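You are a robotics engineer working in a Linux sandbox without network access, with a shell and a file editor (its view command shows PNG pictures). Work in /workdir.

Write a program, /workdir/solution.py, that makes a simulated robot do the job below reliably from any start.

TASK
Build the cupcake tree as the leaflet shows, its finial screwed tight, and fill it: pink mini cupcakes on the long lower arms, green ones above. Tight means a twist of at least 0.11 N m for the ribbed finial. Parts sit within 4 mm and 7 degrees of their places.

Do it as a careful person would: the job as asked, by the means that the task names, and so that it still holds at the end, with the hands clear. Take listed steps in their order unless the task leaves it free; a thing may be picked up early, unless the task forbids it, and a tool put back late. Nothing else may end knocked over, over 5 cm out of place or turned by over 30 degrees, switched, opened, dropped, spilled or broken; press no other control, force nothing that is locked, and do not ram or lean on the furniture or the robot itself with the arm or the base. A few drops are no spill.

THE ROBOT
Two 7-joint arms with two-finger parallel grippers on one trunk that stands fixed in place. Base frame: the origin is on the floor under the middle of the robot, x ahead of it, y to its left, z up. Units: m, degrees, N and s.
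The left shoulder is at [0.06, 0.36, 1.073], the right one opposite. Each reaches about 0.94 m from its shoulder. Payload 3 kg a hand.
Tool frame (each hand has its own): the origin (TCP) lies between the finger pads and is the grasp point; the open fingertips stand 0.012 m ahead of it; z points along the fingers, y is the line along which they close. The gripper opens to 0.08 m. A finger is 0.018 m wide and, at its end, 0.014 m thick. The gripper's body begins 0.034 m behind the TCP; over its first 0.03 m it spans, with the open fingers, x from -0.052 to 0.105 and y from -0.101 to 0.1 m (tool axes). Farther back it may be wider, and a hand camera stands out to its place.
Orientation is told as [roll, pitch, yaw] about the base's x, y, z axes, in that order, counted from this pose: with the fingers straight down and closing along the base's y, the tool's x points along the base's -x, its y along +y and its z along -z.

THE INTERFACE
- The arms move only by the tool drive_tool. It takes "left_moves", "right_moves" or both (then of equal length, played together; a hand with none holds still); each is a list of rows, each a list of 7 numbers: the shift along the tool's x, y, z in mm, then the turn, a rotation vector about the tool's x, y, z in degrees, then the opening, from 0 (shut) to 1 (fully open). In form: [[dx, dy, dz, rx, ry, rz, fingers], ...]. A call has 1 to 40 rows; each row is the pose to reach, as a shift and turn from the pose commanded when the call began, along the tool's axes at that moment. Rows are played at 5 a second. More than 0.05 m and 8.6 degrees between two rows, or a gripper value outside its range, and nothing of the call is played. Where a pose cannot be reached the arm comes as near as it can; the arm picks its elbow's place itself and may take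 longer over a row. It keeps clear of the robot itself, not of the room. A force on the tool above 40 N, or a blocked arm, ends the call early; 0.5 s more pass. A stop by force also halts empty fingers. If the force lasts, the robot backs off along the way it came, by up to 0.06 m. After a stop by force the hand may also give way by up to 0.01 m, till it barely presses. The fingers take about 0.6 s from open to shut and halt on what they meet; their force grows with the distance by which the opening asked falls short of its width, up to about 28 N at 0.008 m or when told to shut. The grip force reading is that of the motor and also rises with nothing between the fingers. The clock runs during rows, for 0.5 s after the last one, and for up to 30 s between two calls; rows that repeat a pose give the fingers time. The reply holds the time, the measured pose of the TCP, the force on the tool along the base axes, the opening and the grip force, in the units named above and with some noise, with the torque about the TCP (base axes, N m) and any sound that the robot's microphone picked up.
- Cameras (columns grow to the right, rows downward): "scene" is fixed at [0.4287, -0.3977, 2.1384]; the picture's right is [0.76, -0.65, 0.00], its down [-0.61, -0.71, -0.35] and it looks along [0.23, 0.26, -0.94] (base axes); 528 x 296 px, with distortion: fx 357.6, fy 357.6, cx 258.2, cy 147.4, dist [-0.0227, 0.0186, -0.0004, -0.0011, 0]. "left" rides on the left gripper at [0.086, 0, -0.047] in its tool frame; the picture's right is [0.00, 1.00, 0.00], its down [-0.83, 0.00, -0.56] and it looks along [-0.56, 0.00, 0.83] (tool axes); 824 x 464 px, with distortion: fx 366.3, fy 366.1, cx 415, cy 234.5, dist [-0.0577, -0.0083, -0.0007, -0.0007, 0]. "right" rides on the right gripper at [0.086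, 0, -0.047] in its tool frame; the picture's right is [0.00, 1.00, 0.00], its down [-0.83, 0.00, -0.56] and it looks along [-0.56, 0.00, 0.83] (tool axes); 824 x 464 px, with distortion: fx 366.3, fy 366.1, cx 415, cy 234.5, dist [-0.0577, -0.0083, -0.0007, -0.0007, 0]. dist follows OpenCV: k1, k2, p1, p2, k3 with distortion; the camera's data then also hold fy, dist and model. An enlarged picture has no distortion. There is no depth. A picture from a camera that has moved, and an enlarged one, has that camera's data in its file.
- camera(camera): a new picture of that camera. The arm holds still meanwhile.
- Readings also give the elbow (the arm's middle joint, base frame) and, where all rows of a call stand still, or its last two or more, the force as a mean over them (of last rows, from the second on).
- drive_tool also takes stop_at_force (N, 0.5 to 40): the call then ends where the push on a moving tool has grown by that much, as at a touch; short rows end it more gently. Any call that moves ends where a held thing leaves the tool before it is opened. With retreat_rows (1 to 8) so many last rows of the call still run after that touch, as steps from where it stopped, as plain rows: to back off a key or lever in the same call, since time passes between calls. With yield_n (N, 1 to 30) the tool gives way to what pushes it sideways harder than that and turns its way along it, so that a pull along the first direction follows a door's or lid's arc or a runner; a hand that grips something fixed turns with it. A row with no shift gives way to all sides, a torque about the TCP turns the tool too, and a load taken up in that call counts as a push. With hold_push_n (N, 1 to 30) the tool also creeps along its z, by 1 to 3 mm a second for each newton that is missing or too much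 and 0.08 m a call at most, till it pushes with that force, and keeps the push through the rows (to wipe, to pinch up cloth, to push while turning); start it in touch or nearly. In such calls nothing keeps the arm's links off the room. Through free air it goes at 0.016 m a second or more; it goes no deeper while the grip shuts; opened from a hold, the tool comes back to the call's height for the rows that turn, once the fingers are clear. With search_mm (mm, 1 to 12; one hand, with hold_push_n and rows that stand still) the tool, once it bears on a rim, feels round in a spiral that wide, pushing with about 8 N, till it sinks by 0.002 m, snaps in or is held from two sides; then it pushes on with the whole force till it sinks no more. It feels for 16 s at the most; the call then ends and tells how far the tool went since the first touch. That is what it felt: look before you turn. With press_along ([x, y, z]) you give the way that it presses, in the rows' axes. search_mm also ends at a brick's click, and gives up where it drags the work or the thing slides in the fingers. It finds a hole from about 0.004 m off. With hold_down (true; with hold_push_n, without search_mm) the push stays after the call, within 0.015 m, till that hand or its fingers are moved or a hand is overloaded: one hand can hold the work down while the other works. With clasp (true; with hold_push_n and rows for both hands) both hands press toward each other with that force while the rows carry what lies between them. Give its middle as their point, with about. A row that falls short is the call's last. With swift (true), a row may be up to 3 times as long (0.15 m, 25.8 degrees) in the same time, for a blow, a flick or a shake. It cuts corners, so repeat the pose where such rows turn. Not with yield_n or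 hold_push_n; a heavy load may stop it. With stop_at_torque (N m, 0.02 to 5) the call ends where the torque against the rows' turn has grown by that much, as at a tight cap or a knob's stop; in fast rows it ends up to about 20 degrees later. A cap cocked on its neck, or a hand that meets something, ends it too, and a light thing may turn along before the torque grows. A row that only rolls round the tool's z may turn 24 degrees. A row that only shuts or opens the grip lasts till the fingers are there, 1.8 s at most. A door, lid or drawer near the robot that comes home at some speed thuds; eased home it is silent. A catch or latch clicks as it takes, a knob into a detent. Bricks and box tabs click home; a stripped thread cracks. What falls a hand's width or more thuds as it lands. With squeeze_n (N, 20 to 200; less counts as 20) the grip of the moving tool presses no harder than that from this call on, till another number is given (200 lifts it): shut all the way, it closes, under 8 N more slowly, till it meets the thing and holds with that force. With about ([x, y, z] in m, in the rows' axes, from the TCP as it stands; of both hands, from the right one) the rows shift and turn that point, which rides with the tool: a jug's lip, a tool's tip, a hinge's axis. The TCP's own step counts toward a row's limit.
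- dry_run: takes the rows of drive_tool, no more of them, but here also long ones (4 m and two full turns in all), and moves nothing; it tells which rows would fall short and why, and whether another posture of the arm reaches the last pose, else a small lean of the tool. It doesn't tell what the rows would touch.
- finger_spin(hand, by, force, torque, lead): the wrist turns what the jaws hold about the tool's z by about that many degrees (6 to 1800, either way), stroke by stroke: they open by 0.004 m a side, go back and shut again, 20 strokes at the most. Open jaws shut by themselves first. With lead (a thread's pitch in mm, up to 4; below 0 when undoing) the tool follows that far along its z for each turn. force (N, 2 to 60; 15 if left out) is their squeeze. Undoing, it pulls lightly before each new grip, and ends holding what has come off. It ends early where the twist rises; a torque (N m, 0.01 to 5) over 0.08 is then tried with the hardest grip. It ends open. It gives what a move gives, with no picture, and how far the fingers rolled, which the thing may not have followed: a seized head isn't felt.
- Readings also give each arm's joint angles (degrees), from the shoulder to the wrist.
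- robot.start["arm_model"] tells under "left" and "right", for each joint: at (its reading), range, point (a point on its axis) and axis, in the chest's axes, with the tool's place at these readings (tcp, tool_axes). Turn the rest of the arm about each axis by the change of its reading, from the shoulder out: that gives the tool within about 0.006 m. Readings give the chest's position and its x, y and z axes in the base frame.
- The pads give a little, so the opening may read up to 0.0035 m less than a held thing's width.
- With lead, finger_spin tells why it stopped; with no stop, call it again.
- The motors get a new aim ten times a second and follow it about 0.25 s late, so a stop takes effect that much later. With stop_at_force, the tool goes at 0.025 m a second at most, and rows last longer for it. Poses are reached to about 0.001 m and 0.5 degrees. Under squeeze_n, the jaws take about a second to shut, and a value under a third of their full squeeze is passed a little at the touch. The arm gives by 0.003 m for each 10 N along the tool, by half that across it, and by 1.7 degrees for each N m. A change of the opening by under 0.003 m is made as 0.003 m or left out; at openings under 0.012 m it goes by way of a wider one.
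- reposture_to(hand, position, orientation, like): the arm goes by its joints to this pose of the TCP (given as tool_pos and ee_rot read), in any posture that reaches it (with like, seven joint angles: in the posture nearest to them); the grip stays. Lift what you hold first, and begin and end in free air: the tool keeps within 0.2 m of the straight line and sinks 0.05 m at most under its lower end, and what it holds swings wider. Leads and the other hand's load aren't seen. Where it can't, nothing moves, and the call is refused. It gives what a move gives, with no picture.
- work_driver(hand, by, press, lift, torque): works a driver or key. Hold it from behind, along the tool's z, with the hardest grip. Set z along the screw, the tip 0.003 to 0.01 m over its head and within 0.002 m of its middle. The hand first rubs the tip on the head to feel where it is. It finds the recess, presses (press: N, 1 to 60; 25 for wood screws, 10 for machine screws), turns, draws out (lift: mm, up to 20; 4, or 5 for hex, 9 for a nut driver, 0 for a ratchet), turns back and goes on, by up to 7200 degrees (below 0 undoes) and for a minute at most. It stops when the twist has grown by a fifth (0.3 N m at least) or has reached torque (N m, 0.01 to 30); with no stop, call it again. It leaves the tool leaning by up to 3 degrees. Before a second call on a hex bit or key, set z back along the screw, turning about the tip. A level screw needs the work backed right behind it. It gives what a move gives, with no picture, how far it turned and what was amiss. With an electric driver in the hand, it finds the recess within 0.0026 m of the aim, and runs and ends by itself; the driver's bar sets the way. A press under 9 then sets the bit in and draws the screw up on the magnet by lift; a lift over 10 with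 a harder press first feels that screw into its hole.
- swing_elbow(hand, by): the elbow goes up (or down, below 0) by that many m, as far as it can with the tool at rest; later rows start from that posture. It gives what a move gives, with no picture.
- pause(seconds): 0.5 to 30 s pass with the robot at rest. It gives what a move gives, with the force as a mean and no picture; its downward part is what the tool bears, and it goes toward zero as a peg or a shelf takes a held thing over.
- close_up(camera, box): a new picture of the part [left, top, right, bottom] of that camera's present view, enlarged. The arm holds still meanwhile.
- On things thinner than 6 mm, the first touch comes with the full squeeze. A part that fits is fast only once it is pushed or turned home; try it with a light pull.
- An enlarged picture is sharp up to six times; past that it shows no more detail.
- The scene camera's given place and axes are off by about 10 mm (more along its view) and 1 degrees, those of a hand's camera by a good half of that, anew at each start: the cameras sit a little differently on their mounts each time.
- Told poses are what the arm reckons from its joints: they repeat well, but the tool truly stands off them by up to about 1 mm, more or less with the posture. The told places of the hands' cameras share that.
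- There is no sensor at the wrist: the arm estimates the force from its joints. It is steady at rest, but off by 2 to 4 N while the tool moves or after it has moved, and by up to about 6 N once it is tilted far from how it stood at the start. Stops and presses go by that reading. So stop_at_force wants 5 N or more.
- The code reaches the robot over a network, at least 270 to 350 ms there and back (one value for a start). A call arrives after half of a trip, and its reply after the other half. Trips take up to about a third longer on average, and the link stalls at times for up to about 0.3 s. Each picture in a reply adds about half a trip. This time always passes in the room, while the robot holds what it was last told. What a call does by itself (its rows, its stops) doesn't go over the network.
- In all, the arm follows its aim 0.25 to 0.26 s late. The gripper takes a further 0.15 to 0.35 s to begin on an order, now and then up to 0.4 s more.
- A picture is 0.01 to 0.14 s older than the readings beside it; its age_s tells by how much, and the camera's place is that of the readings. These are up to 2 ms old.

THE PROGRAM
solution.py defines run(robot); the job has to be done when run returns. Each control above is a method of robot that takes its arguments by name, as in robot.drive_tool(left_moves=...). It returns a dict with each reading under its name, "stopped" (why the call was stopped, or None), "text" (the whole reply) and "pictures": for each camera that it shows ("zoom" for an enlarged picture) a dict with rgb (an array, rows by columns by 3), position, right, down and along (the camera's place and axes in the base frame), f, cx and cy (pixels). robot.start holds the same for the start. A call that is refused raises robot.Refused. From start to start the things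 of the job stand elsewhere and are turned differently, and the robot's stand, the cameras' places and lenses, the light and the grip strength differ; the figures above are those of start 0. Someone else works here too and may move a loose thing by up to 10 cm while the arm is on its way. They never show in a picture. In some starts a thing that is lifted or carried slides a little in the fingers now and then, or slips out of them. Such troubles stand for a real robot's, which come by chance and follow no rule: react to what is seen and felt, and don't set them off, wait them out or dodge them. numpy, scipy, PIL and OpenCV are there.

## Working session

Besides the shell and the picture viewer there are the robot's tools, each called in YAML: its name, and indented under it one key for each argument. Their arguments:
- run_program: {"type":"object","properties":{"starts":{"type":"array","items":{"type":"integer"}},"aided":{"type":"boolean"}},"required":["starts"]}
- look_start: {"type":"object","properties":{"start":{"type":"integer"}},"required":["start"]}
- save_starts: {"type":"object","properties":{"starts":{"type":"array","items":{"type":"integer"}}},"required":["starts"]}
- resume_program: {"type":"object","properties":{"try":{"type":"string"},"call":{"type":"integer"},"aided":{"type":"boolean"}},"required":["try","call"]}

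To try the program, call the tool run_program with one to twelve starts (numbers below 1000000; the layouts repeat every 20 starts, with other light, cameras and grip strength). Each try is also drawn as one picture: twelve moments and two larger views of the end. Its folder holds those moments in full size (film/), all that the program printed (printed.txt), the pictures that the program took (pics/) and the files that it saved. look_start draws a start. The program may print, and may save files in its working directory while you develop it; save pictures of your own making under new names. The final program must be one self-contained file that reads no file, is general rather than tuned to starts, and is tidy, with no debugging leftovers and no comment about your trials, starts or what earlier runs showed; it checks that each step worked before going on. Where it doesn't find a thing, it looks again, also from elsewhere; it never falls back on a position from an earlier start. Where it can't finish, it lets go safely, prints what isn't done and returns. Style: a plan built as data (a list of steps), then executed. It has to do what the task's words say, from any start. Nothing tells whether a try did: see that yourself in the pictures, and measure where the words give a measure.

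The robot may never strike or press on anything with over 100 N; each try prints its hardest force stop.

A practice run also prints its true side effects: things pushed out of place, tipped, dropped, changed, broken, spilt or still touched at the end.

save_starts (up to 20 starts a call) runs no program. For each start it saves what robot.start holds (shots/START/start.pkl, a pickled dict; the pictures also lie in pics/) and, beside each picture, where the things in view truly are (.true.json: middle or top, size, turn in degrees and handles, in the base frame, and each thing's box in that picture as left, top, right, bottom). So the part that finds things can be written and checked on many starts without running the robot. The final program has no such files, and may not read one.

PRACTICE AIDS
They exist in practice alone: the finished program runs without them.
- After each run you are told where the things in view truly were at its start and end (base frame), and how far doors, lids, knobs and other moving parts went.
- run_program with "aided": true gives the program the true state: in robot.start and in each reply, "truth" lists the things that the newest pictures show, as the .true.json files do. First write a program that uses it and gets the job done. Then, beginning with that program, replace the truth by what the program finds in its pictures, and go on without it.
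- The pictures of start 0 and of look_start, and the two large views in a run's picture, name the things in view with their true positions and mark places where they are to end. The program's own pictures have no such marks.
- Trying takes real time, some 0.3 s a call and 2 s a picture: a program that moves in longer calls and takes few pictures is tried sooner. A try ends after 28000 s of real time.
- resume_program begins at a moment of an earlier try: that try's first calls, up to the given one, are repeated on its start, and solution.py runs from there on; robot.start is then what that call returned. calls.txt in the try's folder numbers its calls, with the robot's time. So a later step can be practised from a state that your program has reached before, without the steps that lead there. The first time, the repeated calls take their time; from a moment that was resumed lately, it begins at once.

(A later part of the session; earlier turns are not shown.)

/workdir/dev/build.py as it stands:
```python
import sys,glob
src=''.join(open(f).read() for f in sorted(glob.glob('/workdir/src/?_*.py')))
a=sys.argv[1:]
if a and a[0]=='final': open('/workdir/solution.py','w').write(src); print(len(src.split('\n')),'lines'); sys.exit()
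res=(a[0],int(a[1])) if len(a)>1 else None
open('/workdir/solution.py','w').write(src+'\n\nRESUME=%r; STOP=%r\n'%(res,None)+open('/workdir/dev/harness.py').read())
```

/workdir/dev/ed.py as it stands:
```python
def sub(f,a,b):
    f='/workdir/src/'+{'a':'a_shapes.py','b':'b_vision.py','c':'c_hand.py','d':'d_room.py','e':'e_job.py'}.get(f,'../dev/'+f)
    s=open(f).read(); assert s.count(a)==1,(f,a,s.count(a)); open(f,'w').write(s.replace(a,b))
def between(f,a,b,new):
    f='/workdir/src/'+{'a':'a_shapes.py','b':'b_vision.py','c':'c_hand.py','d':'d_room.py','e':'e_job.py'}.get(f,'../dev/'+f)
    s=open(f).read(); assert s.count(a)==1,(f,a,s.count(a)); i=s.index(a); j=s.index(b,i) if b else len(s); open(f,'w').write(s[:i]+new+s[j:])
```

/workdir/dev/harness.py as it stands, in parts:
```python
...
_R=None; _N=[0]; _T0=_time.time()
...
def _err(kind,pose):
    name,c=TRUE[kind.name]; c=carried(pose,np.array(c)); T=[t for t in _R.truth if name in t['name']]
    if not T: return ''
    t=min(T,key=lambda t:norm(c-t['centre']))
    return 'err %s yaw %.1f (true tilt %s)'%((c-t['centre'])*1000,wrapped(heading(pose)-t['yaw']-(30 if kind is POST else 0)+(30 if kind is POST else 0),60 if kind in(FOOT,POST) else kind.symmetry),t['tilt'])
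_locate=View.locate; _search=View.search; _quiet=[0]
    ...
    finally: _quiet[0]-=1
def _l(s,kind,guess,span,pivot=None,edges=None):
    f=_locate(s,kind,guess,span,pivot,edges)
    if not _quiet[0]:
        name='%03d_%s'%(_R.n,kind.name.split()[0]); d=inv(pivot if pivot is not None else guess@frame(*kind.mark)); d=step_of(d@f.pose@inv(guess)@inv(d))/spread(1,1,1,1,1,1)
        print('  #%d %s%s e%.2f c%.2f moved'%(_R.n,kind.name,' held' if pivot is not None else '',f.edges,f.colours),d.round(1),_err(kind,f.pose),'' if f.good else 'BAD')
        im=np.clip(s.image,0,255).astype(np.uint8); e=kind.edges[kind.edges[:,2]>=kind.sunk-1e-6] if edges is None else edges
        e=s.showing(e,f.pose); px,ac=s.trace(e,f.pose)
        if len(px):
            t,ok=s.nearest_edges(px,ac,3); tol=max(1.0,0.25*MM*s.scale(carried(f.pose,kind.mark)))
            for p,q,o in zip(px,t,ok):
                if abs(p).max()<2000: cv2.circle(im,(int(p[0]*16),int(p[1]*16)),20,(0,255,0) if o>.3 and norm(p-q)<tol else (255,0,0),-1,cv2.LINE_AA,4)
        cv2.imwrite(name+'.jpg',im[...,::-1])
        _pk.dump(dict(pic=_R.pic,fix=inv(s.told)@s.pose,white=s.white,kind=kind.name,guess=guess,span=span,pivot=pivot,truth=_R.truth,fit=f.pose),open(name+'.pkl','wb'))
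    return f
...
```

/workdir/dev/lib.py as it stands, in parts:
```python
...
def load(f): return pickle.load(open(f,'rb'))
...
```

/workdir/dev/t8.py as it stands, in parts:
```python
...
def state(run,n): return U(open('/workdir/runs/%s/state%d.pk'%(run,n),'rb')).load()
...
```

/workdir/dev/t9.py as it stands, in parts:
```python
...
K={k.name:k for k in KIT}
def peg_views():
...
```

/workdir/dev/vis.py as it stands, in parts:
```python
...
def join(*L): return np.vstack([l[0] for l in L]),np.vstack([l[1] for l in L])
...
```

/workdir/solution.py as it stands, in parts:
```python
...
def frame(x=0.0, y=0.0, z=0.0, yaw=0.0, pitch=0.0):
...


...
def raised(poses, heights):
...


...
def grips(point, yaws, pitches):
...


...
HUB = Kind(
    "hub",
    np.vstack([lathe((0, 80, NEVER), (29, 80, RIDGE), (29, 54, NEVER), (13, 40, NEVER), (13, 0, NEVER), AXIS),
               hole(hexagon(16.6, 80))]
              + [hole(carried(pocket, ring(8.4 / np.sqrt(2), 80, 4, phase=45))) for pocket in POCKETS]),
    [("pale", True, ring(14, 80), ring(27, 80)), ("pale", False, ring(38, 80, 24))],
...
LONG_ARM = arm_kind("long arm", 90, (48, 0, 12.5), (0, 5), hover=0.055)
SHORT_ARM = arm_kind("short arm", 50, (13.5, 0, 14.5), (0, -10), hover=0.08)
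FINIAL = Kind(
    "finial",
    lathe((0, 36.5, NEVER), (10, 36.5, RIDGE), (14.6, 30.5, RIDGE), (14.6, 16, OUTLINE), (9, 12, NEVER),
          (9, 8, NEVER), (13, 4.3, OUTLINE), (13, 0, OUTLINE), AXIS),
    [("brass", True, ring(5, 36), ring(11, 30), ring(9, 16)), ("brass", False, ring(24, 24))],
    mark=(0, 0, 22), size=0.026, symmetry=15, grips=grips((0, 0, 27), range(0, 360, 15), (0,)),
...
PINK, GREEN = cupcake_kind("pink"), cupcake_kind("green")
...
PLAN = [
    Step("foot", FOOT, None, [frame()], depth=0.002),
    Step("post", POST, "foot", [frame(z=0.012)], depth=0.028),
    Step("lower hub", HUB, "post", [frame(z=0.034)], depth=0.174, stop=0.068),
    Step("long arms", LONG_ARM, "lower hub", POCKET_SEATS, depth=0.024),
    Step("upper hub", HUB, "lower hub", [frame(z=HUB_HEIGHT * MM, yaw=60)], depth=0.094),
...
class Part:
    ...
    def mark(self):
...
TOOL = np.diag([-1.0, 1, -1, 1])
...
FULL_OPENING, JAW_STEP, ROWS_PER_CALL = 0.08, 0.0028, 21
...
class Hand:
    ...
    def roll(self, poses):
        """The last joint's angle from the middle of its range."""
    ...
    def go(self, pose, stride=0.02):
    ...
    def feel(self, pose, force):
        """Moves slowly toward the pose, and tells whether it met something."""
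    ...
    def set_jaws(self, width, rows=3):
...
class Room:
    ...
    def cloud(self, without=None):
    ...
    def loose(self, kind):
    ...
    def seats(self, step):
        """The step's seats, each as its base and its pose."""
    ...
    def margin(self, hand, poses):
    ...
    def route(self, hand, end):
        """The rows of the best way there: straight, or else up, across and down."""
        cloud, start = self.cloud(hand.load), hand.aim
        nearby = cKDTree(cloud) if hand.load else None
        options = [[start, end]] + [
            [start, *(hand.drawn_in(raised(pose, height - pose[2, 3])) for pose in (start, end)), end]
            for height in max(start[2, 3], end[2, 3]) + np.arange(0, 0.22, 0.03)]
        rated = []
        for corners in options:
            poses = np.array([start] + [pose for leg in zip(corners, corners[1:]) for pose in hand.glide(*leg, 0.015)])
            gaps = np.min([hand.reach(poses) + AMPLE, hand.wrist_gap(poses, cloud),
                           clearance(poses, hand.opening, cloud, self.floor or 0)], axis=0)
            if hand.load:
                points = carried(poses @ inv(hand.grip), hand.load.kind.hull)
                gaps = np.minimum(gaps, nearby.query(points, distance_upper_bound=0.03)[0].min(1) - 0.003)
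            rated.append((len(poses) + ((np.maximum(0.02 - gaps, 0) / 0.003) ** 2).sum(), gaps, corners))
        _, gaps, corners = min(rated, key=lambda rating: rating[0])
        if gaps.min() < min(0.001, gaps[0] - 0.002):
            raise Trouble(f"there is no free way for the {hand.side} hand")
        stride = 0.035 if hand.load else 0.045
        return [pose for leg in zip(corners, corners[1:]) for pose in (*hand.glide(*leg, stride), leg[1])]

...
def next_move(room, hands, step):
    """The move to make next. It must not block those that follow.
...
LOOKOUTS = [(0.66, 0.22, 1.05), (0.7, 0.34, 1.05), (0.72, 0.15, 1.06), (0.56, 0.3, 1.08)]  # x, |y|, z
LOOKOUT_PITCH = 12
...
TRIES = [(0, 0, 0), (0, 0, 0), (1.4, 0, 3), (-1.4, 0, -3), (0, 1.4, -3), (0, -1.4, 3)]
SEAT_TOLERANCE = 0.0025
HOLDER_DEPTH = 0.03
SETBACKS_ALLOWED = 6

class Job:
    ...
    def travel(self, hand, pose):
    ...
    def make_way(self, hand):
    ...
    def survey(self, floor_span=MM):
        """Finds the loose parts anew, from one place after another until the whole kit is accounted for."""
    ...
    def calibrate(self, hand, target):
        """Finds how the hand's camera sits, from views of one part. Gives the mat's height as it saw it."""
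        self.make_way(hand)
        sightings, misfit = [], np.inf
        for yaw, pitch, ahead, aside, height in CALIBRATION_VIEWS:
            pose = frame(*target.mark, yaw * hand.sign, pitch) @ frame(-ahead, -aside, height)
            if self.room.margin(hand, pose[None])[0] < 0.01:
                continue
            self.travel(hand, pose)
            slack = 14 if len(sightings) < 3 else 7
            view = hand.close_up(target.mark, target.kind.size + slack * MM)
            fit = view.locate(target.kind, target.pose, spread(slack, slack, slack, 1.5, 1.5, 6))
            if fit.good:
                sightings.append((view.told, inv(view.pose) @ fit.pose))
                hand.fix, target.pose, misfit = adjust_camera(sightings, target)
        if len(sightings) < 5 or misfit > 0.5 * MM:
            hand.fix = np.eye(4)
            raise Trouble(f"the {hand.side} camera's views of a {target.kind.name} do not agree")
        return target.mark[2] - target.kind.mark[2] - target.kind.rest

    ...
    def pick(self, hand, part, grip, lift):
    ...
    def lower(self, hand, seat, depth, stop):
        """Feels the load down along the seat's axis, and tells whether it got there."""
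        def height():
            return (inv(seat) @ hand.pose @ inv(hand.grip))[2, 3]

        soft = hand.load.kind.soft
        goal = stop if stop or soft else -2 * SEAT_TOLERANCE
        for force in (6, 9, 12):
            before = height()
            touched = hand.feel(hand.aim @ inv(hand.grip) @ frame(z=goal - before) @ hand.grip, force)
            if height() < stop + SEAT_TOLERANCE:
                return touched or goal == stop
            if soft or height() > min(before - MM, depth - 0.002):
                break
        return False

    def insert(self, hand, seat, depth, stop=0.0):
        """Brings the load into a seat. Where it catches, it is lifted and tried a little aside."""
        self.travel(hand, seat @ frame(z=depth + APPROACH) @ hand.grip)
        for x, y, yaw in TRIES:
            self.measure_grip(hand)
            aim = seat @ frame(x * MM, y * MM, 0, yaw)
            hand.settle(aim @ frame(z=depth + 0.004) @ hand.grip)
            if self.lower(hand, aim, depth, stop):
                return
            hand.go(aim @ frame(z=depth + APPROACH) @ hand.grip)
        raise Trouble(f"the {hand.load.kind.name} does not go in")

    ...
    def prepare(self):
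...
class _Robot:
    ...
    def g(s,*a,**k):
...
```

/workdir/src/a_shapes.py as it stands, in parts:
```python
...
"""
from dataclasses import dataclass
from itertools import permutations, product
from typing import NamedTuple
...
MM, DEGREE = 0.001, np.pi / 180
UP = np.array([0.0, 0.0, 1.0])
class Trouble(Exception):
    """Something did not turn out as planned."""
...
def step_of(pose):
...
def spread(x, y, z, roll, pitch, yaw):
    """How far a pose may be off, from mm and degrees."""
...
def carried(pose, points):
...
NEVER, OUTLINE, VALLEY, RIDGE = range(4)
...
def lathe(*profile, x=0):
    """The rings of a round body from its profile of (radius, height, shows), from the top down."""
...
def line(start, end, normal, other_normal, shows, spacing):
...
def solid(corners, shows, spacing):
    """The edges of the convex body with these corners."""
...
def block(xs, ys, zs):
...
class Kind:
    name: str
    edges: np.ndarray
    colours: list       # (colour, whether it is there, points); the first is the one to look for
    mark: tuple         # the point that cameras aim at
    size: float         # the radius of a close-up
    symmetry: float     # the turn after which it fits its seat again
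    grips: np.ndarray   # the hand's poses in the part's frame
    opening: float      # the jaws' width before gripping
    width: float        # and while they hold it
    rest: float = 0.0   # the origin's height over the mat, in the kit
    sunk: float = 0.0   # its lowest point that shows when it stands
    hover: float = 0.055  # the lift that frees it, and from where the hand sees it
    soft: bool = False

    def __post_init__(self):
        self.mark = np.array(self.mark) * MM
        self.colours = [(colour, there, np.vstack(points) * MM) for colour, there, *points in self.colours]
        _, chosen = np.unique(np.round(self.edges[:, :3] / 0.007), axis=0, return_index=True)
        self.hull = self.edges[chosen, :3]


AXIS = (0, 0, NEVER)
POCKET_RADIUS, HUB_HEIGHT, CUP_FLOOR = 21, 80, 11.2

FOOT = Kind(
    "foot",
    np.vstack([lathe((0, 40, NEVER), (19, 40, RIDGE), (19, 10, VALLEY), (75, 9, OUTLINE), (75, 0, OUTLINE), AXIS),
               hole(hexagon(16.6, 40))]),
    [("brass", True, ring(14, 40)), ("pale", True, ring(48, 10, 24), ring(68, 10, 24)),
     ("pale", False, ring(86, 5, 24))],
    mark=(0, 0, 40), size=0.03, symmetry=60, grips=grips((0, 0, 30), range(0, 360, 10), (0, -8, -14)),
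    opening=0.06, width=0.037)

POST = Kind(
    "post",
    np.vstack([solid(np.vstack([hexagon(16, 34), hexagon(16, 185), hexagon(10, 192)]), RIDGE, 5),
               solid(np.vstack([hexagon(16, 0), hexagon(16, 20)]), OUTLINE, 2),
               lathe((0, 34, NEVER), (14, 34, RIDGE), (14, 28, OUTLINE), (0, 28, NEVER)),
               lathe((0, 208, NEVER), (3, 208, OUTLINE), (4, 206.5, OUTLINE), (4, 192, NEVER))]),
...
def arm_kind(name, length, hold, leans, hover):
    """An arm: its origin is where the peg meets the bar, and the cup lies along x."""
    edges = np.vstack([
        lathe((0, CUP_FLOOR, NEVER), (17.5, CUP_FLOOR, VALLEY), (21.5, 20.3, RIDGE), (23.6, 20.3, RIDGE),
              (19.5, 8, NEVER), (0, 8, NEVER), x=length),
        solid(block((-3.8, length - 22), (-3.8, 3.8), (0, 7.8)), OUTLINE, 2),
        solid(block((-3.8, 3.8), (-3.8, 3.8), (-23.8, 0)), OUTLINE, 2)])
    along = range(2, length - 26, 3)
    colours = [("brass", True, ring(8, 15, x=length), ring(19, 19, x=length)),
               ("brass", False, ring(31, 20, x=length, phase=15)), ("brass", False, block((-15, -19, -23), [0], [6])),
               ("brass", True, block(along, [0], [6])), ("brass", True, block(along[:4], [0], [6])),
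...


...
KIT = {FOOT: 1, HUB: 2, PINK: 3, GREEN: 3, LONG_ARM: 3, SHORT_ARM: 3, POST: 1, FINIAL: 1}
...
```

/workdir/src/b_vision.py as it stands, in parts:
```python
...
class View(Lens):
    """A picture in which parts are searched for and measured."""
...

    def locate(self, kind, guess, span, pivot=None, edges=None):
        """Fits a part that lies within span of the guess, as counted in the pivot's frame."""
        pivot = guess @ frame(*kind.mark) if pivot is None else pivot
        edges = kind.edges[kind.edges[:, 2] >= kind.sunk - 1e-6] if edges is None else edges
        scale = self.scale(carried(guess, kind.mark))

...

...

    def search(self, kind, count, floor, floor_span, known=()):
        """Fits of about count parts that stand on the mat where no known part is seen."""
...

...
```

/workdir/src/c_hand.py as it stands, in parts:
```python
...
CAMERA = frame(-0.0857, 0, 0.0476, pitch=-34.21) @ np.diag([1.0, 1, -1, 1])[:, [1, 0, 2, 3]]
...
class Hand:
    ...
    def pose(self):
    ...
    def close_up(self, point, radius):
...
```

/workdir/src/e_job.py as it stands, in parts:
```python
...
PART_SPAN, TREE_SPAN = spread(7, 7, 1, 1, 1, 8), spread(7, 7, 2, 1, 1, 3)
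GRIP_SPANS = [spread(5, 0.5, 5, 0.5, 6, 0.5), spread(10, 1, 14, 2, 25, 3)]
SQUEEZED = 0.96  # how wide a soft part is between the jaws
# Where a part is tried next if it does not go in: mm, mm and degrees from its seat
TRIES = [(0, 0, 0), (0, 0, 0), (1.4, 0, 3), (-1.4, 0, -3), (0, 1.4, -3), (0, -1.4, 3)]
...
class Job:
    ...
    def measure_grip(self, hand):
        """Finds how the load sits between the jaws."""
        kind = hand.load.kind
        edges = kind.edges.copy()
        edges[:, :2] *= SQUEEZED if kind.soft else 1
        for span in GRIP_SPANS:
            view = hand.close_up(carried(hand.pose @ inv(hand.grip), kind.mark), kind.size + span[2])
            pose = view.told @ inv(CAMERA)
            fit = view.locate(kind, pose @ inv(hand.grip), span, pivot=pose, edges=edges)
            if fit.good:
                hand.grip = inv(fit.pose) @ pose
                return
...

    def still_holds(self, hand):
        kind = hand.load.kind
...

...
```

View /workdir/pics/peg.png

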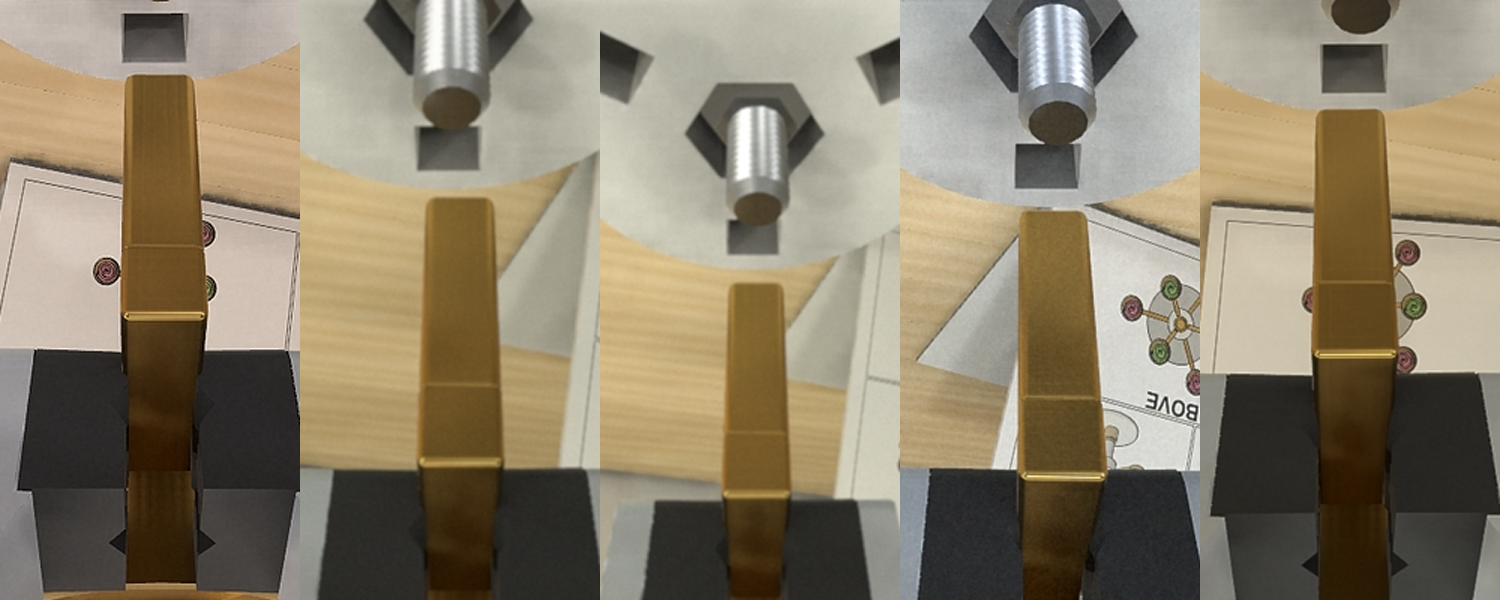

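```bash
cd /workdir/dev; cat > t10.py <<'E'
from t9 import *
def visible(kind,grip,new):
    e=kind.edges
    if new:
        e=np.vstack([e,line(np.array([-3.6,-3.8,7.6]),np.array([-3.6,3.8,7.6]),np.array([-1.,0,0]),UP,RIDGE,.6),line(np.array([-3.6,-3.8,-23.6]),np.array([-3.6,3.8,-23.6]),np.array([-1.,0,0]),-UP,OUTLINE,.6)])
    x,y,z=carried(inv(grip),e[:,:3]).T
    return e[(x<0.009)|(z<-0.02)|(abs(y)<kind.width/2+MM)]
import copy
for f,d in peg_views():
    n=int(f.split('/')[-1][:3])
    if '18/' in f and n not in(171,175,202,206): continue
    kind=K[d['kind']]; v=View(d['pic'],d['fix'],d['white']); o=[]
    k2=copy.copy(kind); k2.colours=[('brass',True,block([-3.8],[0],range(-20,6,3))*MM)]
    for sp in(spread(5,.5,5,.5,6,.5),spread(1.5,.5,5,.5,6,.5)):
        fit=v.locate(k2,d['guess'],sp,d['pivot'],visible(kind,inv(d['guess'])@d['pivot'],1))
        m=step_of(inv(d['pivot'])@fit.pose@inv(d['guess'])@d['pivot'])/spread(1,1,1,1,1,1)
        tip=(carried(fit.pose,(0,0,-.024))-carried(d['guess'],(0,0,-.024)))@d['guess'][:3,:3]*1000
        o.append('e%.2f %s tip %s'%(fit.edges,m[[0,2,4]].round(1),tip.round(1)))
    print(f[14:-10],*o,[t['tilt'] for t in d['truth'] if 'short' in t['name'] and t['centre'][2]>.97])
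E
python3 t10.py
```

```text
013_start2/168 e0.78 [-1.9  1.7  0.1] tip [-2.2  0.4  1.3] e0.77 [-1.8  1.6  0.1] tip [-2.1  0.4  1.3] [0]
015_start10/169 e0.73 [-1.9  1.4  0.4] tip [-2.3  0.2  1.2] e0.75 [-1.8  1.4  0.4] tip [-2.2  0.2  1.1] [0]
015_start12/172 e0.80 [-0.9  0.7  0.8] tip [-1.5  0.2  0.7] e0.76 [-0.3  0.1  1.4] tip [-1.3  0.2  0.4] [0]
020_start11/173 e0.77 [-1.5  1.4  0.5] tip [-2.1  0.5  1.3] e0.77 [-1.5  1.4  0.5] tip [-2.   0.5  1.3] [1]
020_start13/194 e0.71 [-2.1  1.1  0.7] tip [-2.7  0.7  0.9] e0.71 [-2.   1.1  0.7] tip [-2.7  0.7  0.9] [0]
020_start15/181 e0.60 [-0.2 -0.6  0. ] tip [-0.1 -0.7 -0.6] e0.60 [-0.2 -0.6  0. ] tip [-0.1 -0.7 -0.6] [1]
020_start16/173 e0.77 [-1.7  1.5  0.5] tip [-2.3  0.1  1.3] e0.76 [-1.6  1.4  0.5] tip [-2.2  0.1  1.2] [0]
020_start18/171 e0.77 [-1.7  1.  -1.3] tip [-1.   0.4  0.4] e0.68 [-0.  -0.6  0.2] tip [-0.1  0.3 -0.5] [0]
020_start18/175 e0.63 [ 4.3 -3.6  1. ] tip [ 4.3  0.3 -2.3] e0.75 [-0.5  1.  -3.4] tip [1.7 0.  0.1] [2]
020_start18/202 e0.75 [-1.9  1.4 -1.6] tip [-1.1  0.3  0.7] e0.73 [-0.4  0.  -0.2] tip [-0.2  0.3 -0.1] [0]
020_start18/206 e0.77 [ 1.5 -0.2 -1.5] tip [ 2.6  0.  -0.3] e0.79 [-0.4  1.6 -3.4] tip [1.5 0.  0.7] [3]
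020_start19/239 e0.76 [ 0.8 -0.6  2.4] tip [-0.7  0.1  0.1] e0.78 [-0.3  0.4  1.2] tip [-1.2  0.   0.6] [0]
020_start20/176 e0.70 [-1.2  0.7  0.7] tip [-1.8  0.   0.7] e0.59 [-0.5 -0.   1.4] tip [-1.4  0.1  0.2] [0]
020_start20/180 e0.73 [ 1.2 -1.  -0.5] tip [ 1.7  0.  -0.9] e0.76 [ 1.  -0.9 -0.6] tip [ 1.6  0.  -0.8] [1]
020_start20/186 e0.72 [ 1.1 -1.  -0.5] tip [ 1.6  0.  -0.9] e0.73 [ 0.8 -0.6 -0.8] tip [ 1.4  0.  -0.7] [1]
020_start20/190 e0.78 [ 1.  -0.6 -0.5] tip [ 1.4  0.  -0.5] e0.78 [ 1.  -0.5 -0.5] tip [ 1.4  0.  -0.5] [1]
020_start21/172 e0.77 [-1.5  1.4  0. ] tip [-1.7  0.2  1.1] e0.76 [-1.4  1.3  0.1] tip [-1.6  0.2  1. ] [0]
020_start22/192 e0.63 [-2.2  1.8  0.4] tip [-2.7  0.4  1.5] e0.67 [-1.4  0.4 -0.6] tip [-1.1  0.2  0. ] [2]
020_start22/193 e0.60 [-1.9  1.6  0.6] tip [-2.6  0.3  1.4] e0.60 [-1.3  0.9  1. ] tip [-2.1  0.2  0.9] [2]
```

```bash
cd /workdir/dev; cat > t10.py <<'E'
from t9 import *
import copy
def visible(kind,grip,w):
    e=np.vstack([solid(block((-3.8,28),(-w,w),(0,7.8)),OUTLINE,2),solid(block((-3.8,3.8),(-w,w),(-23.8,0)),OUTLINE,2)])
    e=e[(abs(e[:,4])<.5)]
    e=np.vstack([e,line(np.array([-3.6,-3.8,7.6]),np.array([-3.6,3.8,7.6]),np.array([-1.,0,0]),UP,RIDGE,.6),line(np.array([-3.6,-3.8,-23.6]),np.array([-3.6,3.8,-23.6]),np.array([-1.,0,0]),-UP,OUTLINE,.6)])
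    x,y,z=carried(inv(grip),e[:,:3]).T
    return e[(x<-0.009)|(z<-0.014)]
V=[(f,d) for f,d in peg_views() if not('18/' in f and int(f.split('/')[-1][:3]) not in(171,202)) and not any(s in f for s in('20/18','20/19','22/193'))]
for w in(3.8,3.9,4.0):
  for sp in(spread(5,.5,5,.5,6,.5),spread(.5,.5,5,.5,6,.5)):
    T=[];E=[]
    for f,d in V:
        kind=K[d['kind']]; v=View(d['pic'],d['fix'],d['white'])
        k2=copy.copy(kind); k2.colours=[('brass',True,block([-3.8],[0],range(-20,6,3))*MM)]
        fit=v.locate(k2,d['guess'],sp,d['pivot'],visible(kind,inv(d['guess'])@d['pivot'],w))
        m=step_of(inv(d['pivot'])@fit.pose@inv(d['guess'])@d['pivot'])/spread(1,1,1,1,1,1)
        tip=(carried(fit.pose,(0,0,-.024))-carried(d['guess'],(0,0,-.024)))@d['guess'][:3,:3]*1000
        T.append([tip[0],tip[2],m[4]]);E.append(fit.edges)
    print(w,sp[0],'e %.2f'%np.mean(E)); print(np.array(T).T.round(1))
E
python3 t10.py
```

```text
3.8 0.005 e 0.92
[[-2.6 -1.  -1.3 -2.6 -3.6 -1.7 -2.5 -1.5 -2.4 -1.9 -2.2 -2.1 -0.9]
 [ 1.7  0.   0.4  1.8  1.9  0.9  1.7  0.8  1.8  1.4  1.3  1.4 -0.3]
 [-0.4 -1.   1.4 -0.4 -0.4 -2.2 -2.5 -2.  -0.4 -0.4 -1.9 -0.6 -0.1]]
3.8 0.0005 e 0.81
[[-1.2 -1.4 -1.1 -1.3 -1.5 -0.1 -1.3 -0.1 -1.3 -1.  -0.4 -1.  -0.3]
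 [ 0.3  0.1  0.2  0.5 -0.5 -0.7  0.3 -0.5  0.7  0.5 -0.8  0.4 -0.9]
 [ 1.7  2.1  1.7  1.7  2.4  0.2  1.8  0.2  1.7  1.3  0.6  1.3  0.7]]
3.9 0.005 e 0.92
[[-1.6 -0.  -0.5 -1.7 -2.6 -0.7 -1.3 -0.6 -1.5 -0.5 -1.3 -1.2 -0.6]
 [ 0.7 -0.9 -0.4  0.9  0.8 -0.1  0.4 -0.   0.9  0.2  0.2  0.5 -0.6]
 [ 1.1  0.2  2.5  1.1  0.9 -0.8 -1.3 -0.6  1.3 -0.6 -0.7  1.   0.3]]
3.9 0.0005 e 0.90
[[-1.2 -1.3  0.2 -1.3 -1.6 -0.1 -0.1 -0.1 -0.1 -1.  -0.4 -1.  -0.3]
 [ 0.3  0.1 -0.9  0.4 -0.4 -0.7 -0.8 -0.5 -0.2  0.5 -0.7  0.3 -0.9]
 [ 1.7  2.2 -0.   1.8  2.3  0.2  0.1  0.2  0.1  1.4  0.6  1.4  0.7]]
4.0 0.005 e 0.92
[[ 0.3  1.   1.1 -0.1 -1.6  0.3 -0.2  0.3  0.3  0.2 -0.3  0.8 -0.2]
 [-0.9 -2.  -1.8 -0.6 -0.3 -1.1 -0.8 -0.9 -0.7 -0.5 -0.9 -1.  -1.1]
 [ 0.4  1.6  1.2  0.2  2.2  0.7 -0.   0.9  0.7  0.6  0.7  0.2  0.8]]
4.0 0.0005 e 0.91
[[ 0.1  0.1  0.3 -0.1 -1.5  0.   0.  -0.   0.   0.  -0.3  0.4 -0.3]
 [-0.7 -1.  -0.9 -0.6 -0.5 -0.8 -0.9 -0.6 -0.3 -0.3 -0.9 -0.7 -1. ]
 [ 0.1  0.3  0.   0.3  2.4  0.3  0.2  0.3  0.2  0.2  0.7 -0.4  0.7]]
```

```bash
cd /workdir/dev; cp -r ../src ../old/src_020; python3 - <<'E'
from ed import *
sub('a','from dataclasses import dataclass\n','from copy import copy\nfrom dataclasses import dataclass\n')
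sub('a','''        self.hull = self.edges[chosen, :3]
''','''        self.hull = self.edges[chosen, :3]

    def gripped(self, grip):
        """The kind as the camera sees it past the fingers that hold it."""
        def shows(points):
            x, y, z = carried(inv(grip), points[:, :3]).T
            return (x < -0.009) | (z < -0.014) | (abs(y) < self.width / 2 - 0.002)

        seen = copy(self)
        seen.edges, seen.sunk = self.edges[shows(self.edges)], -np.inf
        seen.edges[:, :2] *= SQUEEZED if self.soft else 1
        seen.colours = [(colour, there, points[shows(points)]) for colour, there, points in self.colours
                        if shows(points).any()]
        return seen
''')
sub('a','''    rest: float = 0.0   # the origin's height over the mat, in the kit
    sunk: float = 0.0   # its lowest point that shows when it stands
''','''    rest: float = 0.0   # the origin's height over the mat, in the kit
    sunk: float = 0.0   # its lowest point that shows when it stands
''')
sub('a','''POCKET_RADIUS, HUB_HEIGHT, CUP_FLOOR = 21, 80, 11.2
''','''POCKET_RADIUS, HUB_HEIGHT, CUP_FLOOR = 21, 80, 11.2
SQUEEZED = 0.96  # how wide a soft part is between the jaws
''')
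between('a','    edges = np.vstack([\n        lathe((0, CUP_FLOOR','    along = range','''    bar, peg = (solid(block((-4, end), (-4, 4), heights), OUTLINE, 2)
                for end, heights in ((length - 22, (0, 8)), (4, (-24, 0))))
    edges = np.vstack([
        lathe((0, CUP_FLOOR, NEVER), (17.5, CUP_FLOOR, VALLEY), (21.5, 20.3, RIDGE), (23.6, 20.3, RIDGE),
              (19.5, 8, NEVER), (0, 8, NEVER), x=length),
        bar[abs(bar[:, 3]) > 0.5], peg[abs(peg[:, 5]) > 0.5],
        *(line(*block([-3.8], (-3.8, 3.8), [z]), np.array([-1, 0, 0]), z * UP, RIDGE, 0.6) for z in (7.8, -23.8))])
''')
sub('b','''    def locate(self, kind, guess, span, pivot=None, edges=None):''','''    def locate(self, kind, guess, span, pivot=None):''')
sub('b','''        edges = kind.edges[kind.edges[:, 2] >= kind.sunk - 1e-6] if edges is None else edges
''','''        edges = kind.edges[kind.edges[:, 2] >= kind.sunk - 1e-6]
''')
sub('b','''    def search(self, kind, count,''','''    def best_fit(self, kind, guess, spans, pivot=None):
        """The fit within the first span, unless a wider one gives one that is clearly better."""
        best = self.locate(kind, guess, spans[0], pivot)
        for span in spans[1:]:
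            if not best.good or best.edges < 0.8:
                fit = self.locate(kind, guess, span, pivot)
                if fit.good and (not best.good or fit.edges > best.edges + 0.12):
                    best = fit
        return best

    def search(self, kind, count,''')
sub('e','SQUEEZED = 0.96  # how wide a soft part is between the jaws\n','')
sub('e','GRIP_SPANS = [spread(5, 0.5, 5, 0.5, 6, 0.5), spread(10, 1, 14, 2, 25, 3)]','GRIP_SPANS = [spread(0.6, 0.5, 5, 0.5, 6, 0.5), spread(4, 0.5, 8, 0.5, 10, 0.5), spread(10, 1, 14, 2, 25, 3)]')
between('e','        kind = hand.load.kind\n        edges = kind.edges.copy()','    def still_holds','''        kind = hand.load.kind
        view = hand.close_up(carried(hand.pose @ inv(hand.grip), kind.mark), kind.size + 0.008)
        pose = view.told @ inv(CAMERA)
        fit = view.best_fit(kind.gripped(hand.grip), pose @ inv(hand.grip), GRIP_SPANS, pivot=pose)
        if not fit.good:
            raise Trouble(f"the {kind.name} does not sit in the {hand.side} hand as it should")
        hand.grip = inv(fit.pose) @ pose

''')
sub('harness.py','def _l(s,kind,guess,span,pivot=None,edges=None):\n    f=_locate(s,kind,guess,span,pivot,edges)','def _l(s,kind,guess,span,pivot=None):\n    f=_locate(s,kind,guess,span,pivot)')
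sub('harness.py','-1e-6] if edges is None else edges','-1e-6]')
sub('harness.py',"name='%03d_%s'%(_R.n,kind.name.split()[0]);","name='%03d_%s'%(_R.n,kind.name.split()[0]); name+='x'*len([x for x in _os.listdir('.') if x.startswith(name) and x.endswith('jpg')]);")
sub('harness.py',"(30 if kind is POST else 0)+(30 if kind is POST else 0),60 if kind in(FOOT,POST)","0,60 if kind.name in('foot','post')")
E
cat > t11.py <<'E'
# held fits with the present source
from lib import *
K={k.name:k for k in KIT}
TRUE={'post':('six-sided post',(0,0,.104)),'hub':('arm hub',(0,0,.04)),'long arm':('long cup arm',(.055,0,-.0017)),'short arm':('short cup arm',(.035,0,-.0017)),
 'pink cupcake':('pink mini cupcake',(0,0,.0243)),'green cupcake':('green mini cupcake',(0,0,.0243)),'finial':('finial',(0,0,.018))}
for name in sys.argv[1:]:
  for f in sorted(glob.glob('/workdir/runs/020_*/*_%s.pkl'%name)):
    d=load(f)
    if d['pivot'] is None or d['span'][0]>.006: continue
    if ('start17' in f or 'start18' in f) and name in('post','short') and int(f.split('/')[-1][:3]) not in(64,68,171,175,202): continue
    kind=K[d['kind']]; v=View(d['pic'],d['fix'],d['white']); grip=inv(d['guess'])@d['pivot']
    fit=v.best_fit(kind.gripped(grip),d['guess'],GRIP_SPANS,d['pivot'])
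    m=step_of(inv(d['pivot'])@fit.pose@inv(d['guess'])@d['pivot'])/spread(1,1,1,1,1,1); m0=step_of(inv(d['pivot'])@d['fit']@inv(d['guess'])@d['pivot'])/spread(1,1,1,1,1,1)
    n,c=TRUE[kind.name]; c=carried(fit.pose,np.array(c)); T=[t for t in d['truth'] if n in t['name']]; t=min(T,key=lambda t:norm(c-t['centre'])) if T else None
    print(f[23:-4],'e%.2f c%.2f'%fit[1:],m[[0,2,4]].round(1),'was',m0[[0,2,4]].round(1),*(((c-t['centre']).round(4)*1000,t['tilt']) if t else ()),'' if fit.good else 'BAD')
E
python3 t11.py short post finial > /tmp/a.txt & python3 t11.py long hub > /tmp/b.txt; wait; cat /tmp/a.txt; awk 'NR%2==0' /tmp/b.txt
```

```text
11/173_short e0.92 c0.66 [ 0.1 -0.   1. ] was [-1.2  1.1 -0.3] [-0.2 -0.  -2.3] 1 
11/192_short e0.82 c1.00 [ 0.5  0.3 -0.1] was [ 0.5  0.3 -0.1] [-0.   0.4  1.6] 0 
11/212_short e0.82 c1.00 [ 0.1  0.3 -0.4] was [ 0.1  0.4 -0.5] [ 0.3 -0.2 -1.1] 1 
13/194_short e0.88 c1.00 [-0.5 -0.4  1.1] was [-1.8  0.9  0.4] [ 0.6 -0.1  0.8] 0 
13/212_short e0.86 c1.00 [ 0.7  0.7 -0.1] was [ 0.7  0.7 -0.2] [-0.2 -0.3  1.3] 0 
13/230_short e0.77 c1.00 [ 0.2  0.7 -0.1] was [ 0.2  0.7 -0.1] [ 1.2 -0.1  0.7] 0 
15/181_short e0.93 c0.81 [ 0.1 -0.7 -0.6] was [ 0.2 -0.7 -0.3] [1.1 0.8 0.1] 1 
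15/198_short e0.86 c1.00 [ 0.3  0.2 -0.3] was [ 0.4  0.3 -0.4] [-0.4 -0.1  0.2] 1 
15/218_short e0.80 c1.00 [-0.3  0.1 -0.2] was [-0.3  0.1 -0.2] [-0.8  0.6  1.3] 0 
16/173_short e0.93 c1.00 [-0.2 -0.7 -0.8] was [-1.2  1.1  0.4] [ 1.6  1.  -0.5] 0 
16/191_short e0.83 c1.00 [ 0.6  0.4 -0. ] was [ 0.7  0.4 -0.2] [-0.2 -2.5  4.2] 1 
16/209_short e0.82 c1.00 [ 0.5  0.4 -0.3] was [ 0.6  0.4 -0.5] [-0.2 -0.1  0.7] 0 
18/171_short e1.00 c0.61 [ 0.1 -0.6 -0.6] was [-1.1  0.   2.2] [ 1.5  0.  -0.1] 0 
18/175_short e0.85 c0.90 [ 3.  -3.5  5.6] was [ 2.7 -3.4  5.1] [ 0.8  0.2 -5.2] 2 
18/202_short e0.96 c0.61 [ 0.  -0.2 -0.8] was [-1.4  0.4  3.4] [ 1.1  0.6 -0.4] 0 
19/239_short e0.92 c0.61 [ 0.1 -0.3 -0.7] was [-0.6  0.4  2.9] [ 0.2 -0.1 -0.6] 0 
19/257_short e0.84 c1.00 [-0.5  0.2 -0.2] was [-0.5  0.2 -0.2] [-0.1 -0.5 -0.1] 1 
19/278_short e0.81 c1.00 [-0.6  0.1 -0.1] was [-0.7  0.1 -0.1] [ 0.5  0.6 -1.2] 0 
20/176_short e0.97 c1.00 [ 0.2 -0.7  1.2] was [-2.5  1.8  1.3] [ 1.1 -0.5 -1.2] 0 
20/180_short e0.84 c0.66 [ 0.5 -0.4 -3. ] was [0.  0.  0.1] [-0.6 -0.5  1.1] 1 
20/186_short e0.89 c0.66 [ 0.5 -0.5 -3. ] was [-0.2  0.1  0. ] [-0.  -0.7  0.7] 1 
20/190_short e0.94 c1.00 [ 2.7 -2.4  0.1] was [0.1 0.1 0.8] [ 1.  -0.5 -1.2] 1 
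20/207_short e0.83 c1.00 [ 0.4 -0.1  0.2] was [ 0.4 -0.   0. ] [ 0.7 -0.7 -0.5] 0 
20/224_short e0.80 c1.00 [-0.1  0.3 -0. ] was [-0.1  0.3 -0.1] [ 0.4 -1.   0.9] 0 
21/172_short e1.00 c0.71 [ 0.1 -0.5 -1.3] was [ 2.5 -2.2  2.6] [1.5 0.9 0.7] 0 
21/192_short e0.80 c1.00 [0.2 0.  0.1] was [ 0.3  0.1 -0. ] [-0.2  0.5  1.7] 0 
21/213_short e0.78 c1.00 [-0.3  0.3 -0.3] was [-0.3  0.3 -0.3] [-0.8  0.4  0.1] 0 
22/192_short e0.81 c1.00 [-0.1 -0.2  1.3] was [ 3.  -0.   3.9] [ 1.2 -0.2 -0.2] 2 
22/213_short e0.88 c1.00 [ 0.3  1.  -0.2] was [ 0.3  1.  -0.2] [-0.7 -0.5  1.1] 1 
22/230_short e0.80 c1.00 [-0.   0.5 -0.4] was [-0.   0.5 -0.4] [0.4 1.2 0.9] 0 
11/066_post e0.71 c0.76 [ 0.  -0.3  0.2] was [-0.6 -0.2 -0. ] [-0.9 -0.1 -1.3] 1 
13/065_post e0.71 c0.76 [ 0.  -0.3  0. ] was [ 0.  -0.2  0. ] [-0.1 -1.   1.3] 1 
15/069_post e0.68 c0.68 [-0.2 -2.  -0.3] was [-1.6  0.  -0.7] [-0.3  0.4 -1.9] 0 
16/067_post e0.65 c0.76 [-0.1 -2.4 -0.5] was [-0.5 -1.1 -0.4] [ 0.6 -0.1 -1.7] 1 
17/064_post e0.75 c0.76 [-0.1 -4.2 -0.1] was [ 0.6 -0.2  0.5] [-0.   0.4 -0.1] 1 
17/202_post e0.77 c0.60 [ 0.   0.6 -0.2] was [ 0.1 -0.1 -0.2] [-0.6  0.5 -3.1] 1 
18/068_post e0.72 c0.76 [-0.1  0.1  0.1] was [-2.7 -0.6 -1. ] [ 0.3  0.4 -0.3] 1 
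19/065_post e0.67 c0.68 [-0.1 -0.1 -0. ] was [-2.  -2.2 -1. ] [-0.2  0.  -0.8] 0 
20/067_post e0.70 c0.76 [ 0.  -0.7  0. ] was [ 0.1 -0.8  0.1] [ 1.1 -0.9 -0.1] 1 
21/065_post e0.73 c0.76 [-0.  -2.2 -0.1] was [ 0.2 -1.3  0.1] [1.  0.7 0.7] 1 
21/072_post e0.75 c0.76 [-0.  -4.   0.5] was [-1.5 -4.1 -0.2] [-0.1 -0.1  1.6] 1 
22/065_post e0.73 c0.76 [-0.1 -1.7  0. ] was [-1.  -1.2 -0.3] [ 0.6 -0.3  0.8] 1 
11/230_finial e0.65 c0.97 [ 0.5 -5.7 -0.1] was [ 1.7 -6.1  2. ] 
13/250_finial e0.65 c0.97 [ 0.3 -0.1  1.6] was [ 0.4 -0.1  1.8] 
15/236_finial e0.57 c0.94 [0.2 0.1 0.9] was [ 1.2 -0.7  1.7] 
16/228_finial e0.61 c0.97 [ 0.5 -0.5  1.3] was [ 0.8 -0.7  1.8] 
19/295_finial e0.76 c0.83 [0.1 0.7 1.2] was [0.2 0.7 1.4] 
20/240_finial e0.65 c1.00 [ 0.8 -1.3  0.1] was [ 2.  -1.7  2.2] 
21/231_finial e0.67 c0.91 [0.2 0.2 0.9] was [0.6 0.  1.2] 
22/263_finial e0.63 c1.00 [ 0.7 -0.1  1.6] was [ 1.  -0.3  1.8] 
11/118_long e0.86 c1.00 [-0.3 -0.7 -3.7] was [-0.3 -0.7 -3.7] [-0.3 -0.3  2.4] 4 
13/098_long e0.88 c1.00 [0.3 0.1 0. ] was [0.3 0.  0.1] [-0.1 -0.1  0.8] 0 
13/142_long e0.81 c1.00 [ 0.2  0.1 -0. ] was [ 0.2  0.2 -0.1] [ 1.  -0.1  1.1] 1 
15/108_long e0.86 c1.00 [ 0.4  0.3 -0.1] was [ 0.4  0.3 -0.1] [ 0.1 -0.6  0.2] 1 
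15/146_long e0.84 c1.00 [-0.2  0.3 -0.1] was [-0.2  0.2 -0. ] [-0.9  1.5  1.9] 0 
16/120_long e0.83 c1.00 [0.2 0.2 0.2] was [0.3 0.3 0.1] [-0.5 -2.8  3.7] 1 
18/101_long e0.89 c1.00 [-0.5 -0.8 -4.2] was [-0.5 -0.8 -4.2] [0.  0.5 0.6] 4 
18/138_long e0.77 c1.00 [-0.1 -0.1  0. ] was [-0.1 -0.  -0.1] [-0.5 -0.9 -0.8] 1 
19/122_long e0.85 c1.00 [-0.4  0.  -0.1] was [-0.4 -0.  -0.1] [0.9 0.8 0.1] 0 
19/185_long e0.82 c1.00 [-0.5  0.3 -0.2] was [-0.5  0.3 -0.2] [ 0.4  0.7 -0.4] 1 
20/102_long e0.91 c1.00 [-0.1  0.6 -0. ] was [-0.1  0.6 -0. ] [ 0.1 -0.4  0.4] 0 
20/141_long e0.82 c1.00 [ 0.2 -0.1 -0.1] was [ 0.3 -0.1 -0.2] [ 0.5 -0.3  0.8] 0 
21/124_long e0.86 c1.00 [-0.1  0.2 -0. ] was [-0.1  0.3 -0.1] [-1.  -0.6  1.9] 1 
22/101_long e0.89 c1.00 [ 0.3 -0.3 -2.5] was [ 0.3 -0.3 -2.5] [-0.1 -0.6  1. ] 3 
22/157_long e0.85 c1.00 [-0.3  0.5 -0.1] was [-0.3  0.5 -0.1] [0.1 1.6 0.7] 0 
11/156_hub e0.94 c1.00 [-0.1  0.  -0.1] was [ 0.2 -0.1 -0.2] [-0.1  0.4 -1.6] 0 
13/177_hub e0.92 c1.00 [0.2 0.3 0.1] was [ 0.7  0.  -0.2] [ 0.1 -0.3  1.3] 1 
15/165_hub e0.87 c0.96 [0.1 0.2 0. ] was [ 0.6  0.  -0.2] [ 0.1 -0.7  0.3] 0 
16/158_hub e0.93 c1.00 [-0.1 -0.  -0.2] was [ 0.2 -0.2 -0.3] [-0.1  0.6  0.2] 0 
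18/156_hub e0.90 c0.93 [0.1 0.1 0.2] was [ 0.6 -0.1 -0. ] [ 0.  -0.   0.5] 0 
19/224_hub e0.82 c0.84 [-0.  -0.3 -0. ] was [ 0.  -0.3 -0.1] [ 0.4 -0.3 -0.2] 0 
20/161_hub e0.93 c1.00 [ 0.1  0.4 -0.1] was [ 0.6  0.1 -0.3] [ 0.8 -0.4 -0.2] 0 
21/157_hub e0.97 c0.96 [ 0.1 -0.2 -0.4] was [ 0.6 -0.4 -0.6] [-0.1  1.1  0.8] 1 
22/174_hub e0.94 c1.00 [0.  0.7 0. ] was [ 0.4  0.5 -0.2] [ 0.1 -0.5  0.1] 0 
```

```bash
cd /workdir/dev; python3 - <<'E'
from ed import *
sub('d','''            rated.append((len(poses) + ((np.maximum(0.02 - gaps, 0) / 0.003) ** 2).sum(), gaps, corners))
        _, gaps, corners = min(rated, key=lambda rating: rating[0])
        if gaps.min() < min(0.001, gaps[0] - 0.002):
            raise Trouble(f"there is no free way for the {hand.side} hand")
''','''            if gaps.min() >= min(0.001, gaps[0] - 0.002):
                rated.append((len(poses) + np.exp((0.016 - gaps) / 0.0025).sum(), corners))
        if not rated:
            raise Trouble(f"there is no free way for the {hand.side} hand")
        _, corners = min(rated, key=lambda rating: rating[0])
''')
sub('e','''            pose = frame(*target.mark, yaw * hand.sign, pitch) @ frame(-ahead, -aside, height)
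            if self.room.margin(hand, pose[None])[0] < 0.01:
                continue
            self.travel(hand, pose)
''','''            poses = raised(frame(*target.mark, yaw * hand.sign, pitch) @ frame(-ahead, -aside, height),
                           np.arange(0, 0.05, 0.01))
            poses = poses[self.room.margin(hand, poses) > 0.01]
            if not len(poses):
                continue
            self.travel(hand, poses[0])
''')
between('e','        soft = hand.load.kind.soft\n        goal','    def insert','''        soft = hand.load.kind.soft
        goal = stop if stop or soft else -SLIDE
        for force in (6, 9, 12):
            before = height()
            touched = hand.feel(hand.aim @ inv(hand.grip) @ frame(z=goal - before) @ hand.grip, force)
            if height() < stop + SEAT_TOLERANCE:
                return touched or goal == stop
            if soft or height() > min(before - MM, depth - 0.002):
                break
        return goal != stop and height() < SLIDE

''')
sub('e','SEAT_TOLERANCE = 0.0025\n','SEAT_TOLERANCE = 0.0025\nSLIDE = 0.008  # how far a part may slide between the fingers without its showing\n')
E
python3 - <<'E'
from t8 import *
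for run,n in(('020_start19',107),('020_start19',149),('020_start13',104)):
    j=state(run,n); step=PLAN[3]; m=next_move(j.room,j.hands,step); h=m.hand; seat=j.room.seats(step)[m.seat][1]
    h.load=m.part; h.grip=m.grip; h.aim=raised(m.part.pose@m.grip,.055); h.opening=0
    for dx in(0,.002):
        end=frame(dx)@seat@frame(z=.036)@m.grip; P=np.array(j.room.route(h,end)); cloud=j.room.cloud(h.load)
        print(len(P),P[:,2,3].max()-end[2,3],cKDTree(cloud).query(carried(P@inv(h.grip),h.load.kind.hull))[0].min(1)[-8:]*1000)
E
cat > drop.py <<'E'
# fault injection: every part is let go during its first lift
_H=float(_os.environ.get('H',0))
def run(robot):
    global _R
    _R=_Robot(robot); import sys; out=sys.stdout; sys.stdout=open('log.txt','w',buffering=1)
    try:
        job=Job(_R); job.prepare(); job.survey(); g=np.random.default_rng(int(robot.start['pictures']['left']['rgb'].sum()))
        for kind in(LONG_ARM,SHORT_ARM,PINK,GREEN,FINIAL,HUB,POST):
            for part in job.room.loose(kind):
                hand=job.hands[0] if part.mark[1]>0.08 else job.hands[1]; job.make_way(hand); hand.opening=kind.opening
                m=np.min([job.room.margin(hand,raised(part.pose@kind.grips,h))-1e-4*abs(kind.grips[:,2,0])*57 for h in(0,kind.hover)],axis=0)
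                grip=kind.grips[np.argmax(np.minimum(m,.012)-1e-5*abs(hand.roll(part.pose@kind.grips)))]
                try: job.pick(hand,part,grip,0.002)
                except Trouble as t: print('Setback',t); hand.load=None; hand.set_jaws(kind.opening); hand.go(raised(hand.aim,kind.hover)); continue
                k=int(g.integers(1,4)); o=[hand.opening/.08]*k+[(kind.width+.006)/.08]*(6-k)
                v=(TOOL[:3,:3]@hand.aim[:3,:3].T@UP)*11
                hand.readings=_R.drive_tool(**{hand.side+'_moves':[[*(v*(i+1)).tolist(),0,0,0,o[i]] for i in range(6)]}); hand.aim=hand.pose; hand.load=None; hand.opening=kind.width+.006
                hand.set_jaws(kind.opening); hand.go(raised(hand.aim,.03)); hand.view()
                T=[t for t in _R.truth if TRUE[kind.name][0] in t['name']]; c=carried(part.pose,np.array(TRUE[kind.name][1]))
                if T:
                    t=min(T,key=lambda t:norm(c-t['centre'])); print('Not',kind.name[:5],k,((t['centre']-c)*1000).round().astype(int),t['tilt'],'#%d'%_R.n)
        for x,y,z in LOOKOUTS:
            for hand in sorted(job.hands,key=lambda hand:hand.sign*hand.aim[1,3]):
                hand.opening=FULL_OPENING; job.travel(hand,frame(x,y*hand.sign,z,pitch=LOOKOUT_PITCH)); hand.view()
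                _pk.dump(dict(pic=_R.pic,fix=hand.fix,white=hand.white,truth=_R.truth,floor=job.room.floor),open('%03d_look.pkl'%_R.n,'wb'))
    except Exception: print(_tb.format_exc()[-900:])
    sys.stdout=out; print(' | '.join(l[:200].rstrip().replace('Not ','') for l in open('log.txt') if l.startswith(('Setback','Not','Trace')) or 'Error' in l)[:900])
E
cd ..; python3 dev/build.py; cat dev/drop.py >> solution.py
```

```text
37 0.08999999999999997 [18.15 15.86 16.4  16.4   9.51  9.51  9.56  9.56]
37 0.08999999999999997 [17.18 14.44 14.76 14.76  7.65  7.66  7.71  7.71]
45 0.21000000000000008 [98.28 68.71 39.8  15.64  8.33  8.21  8.02  8.02]
45 0.21000000000000008 [98.16 68.51 39.38 14.47  6.71  6.54  6.23  6.23]
39 0.11999999999999988 [40.68 40.74 40.74 16.31 10.06  9.84  9.85  9.85]
39 0.11999999999999988 [40.11 40.09 40.09 14.62  8.06  8.    8.04  8.04]
```

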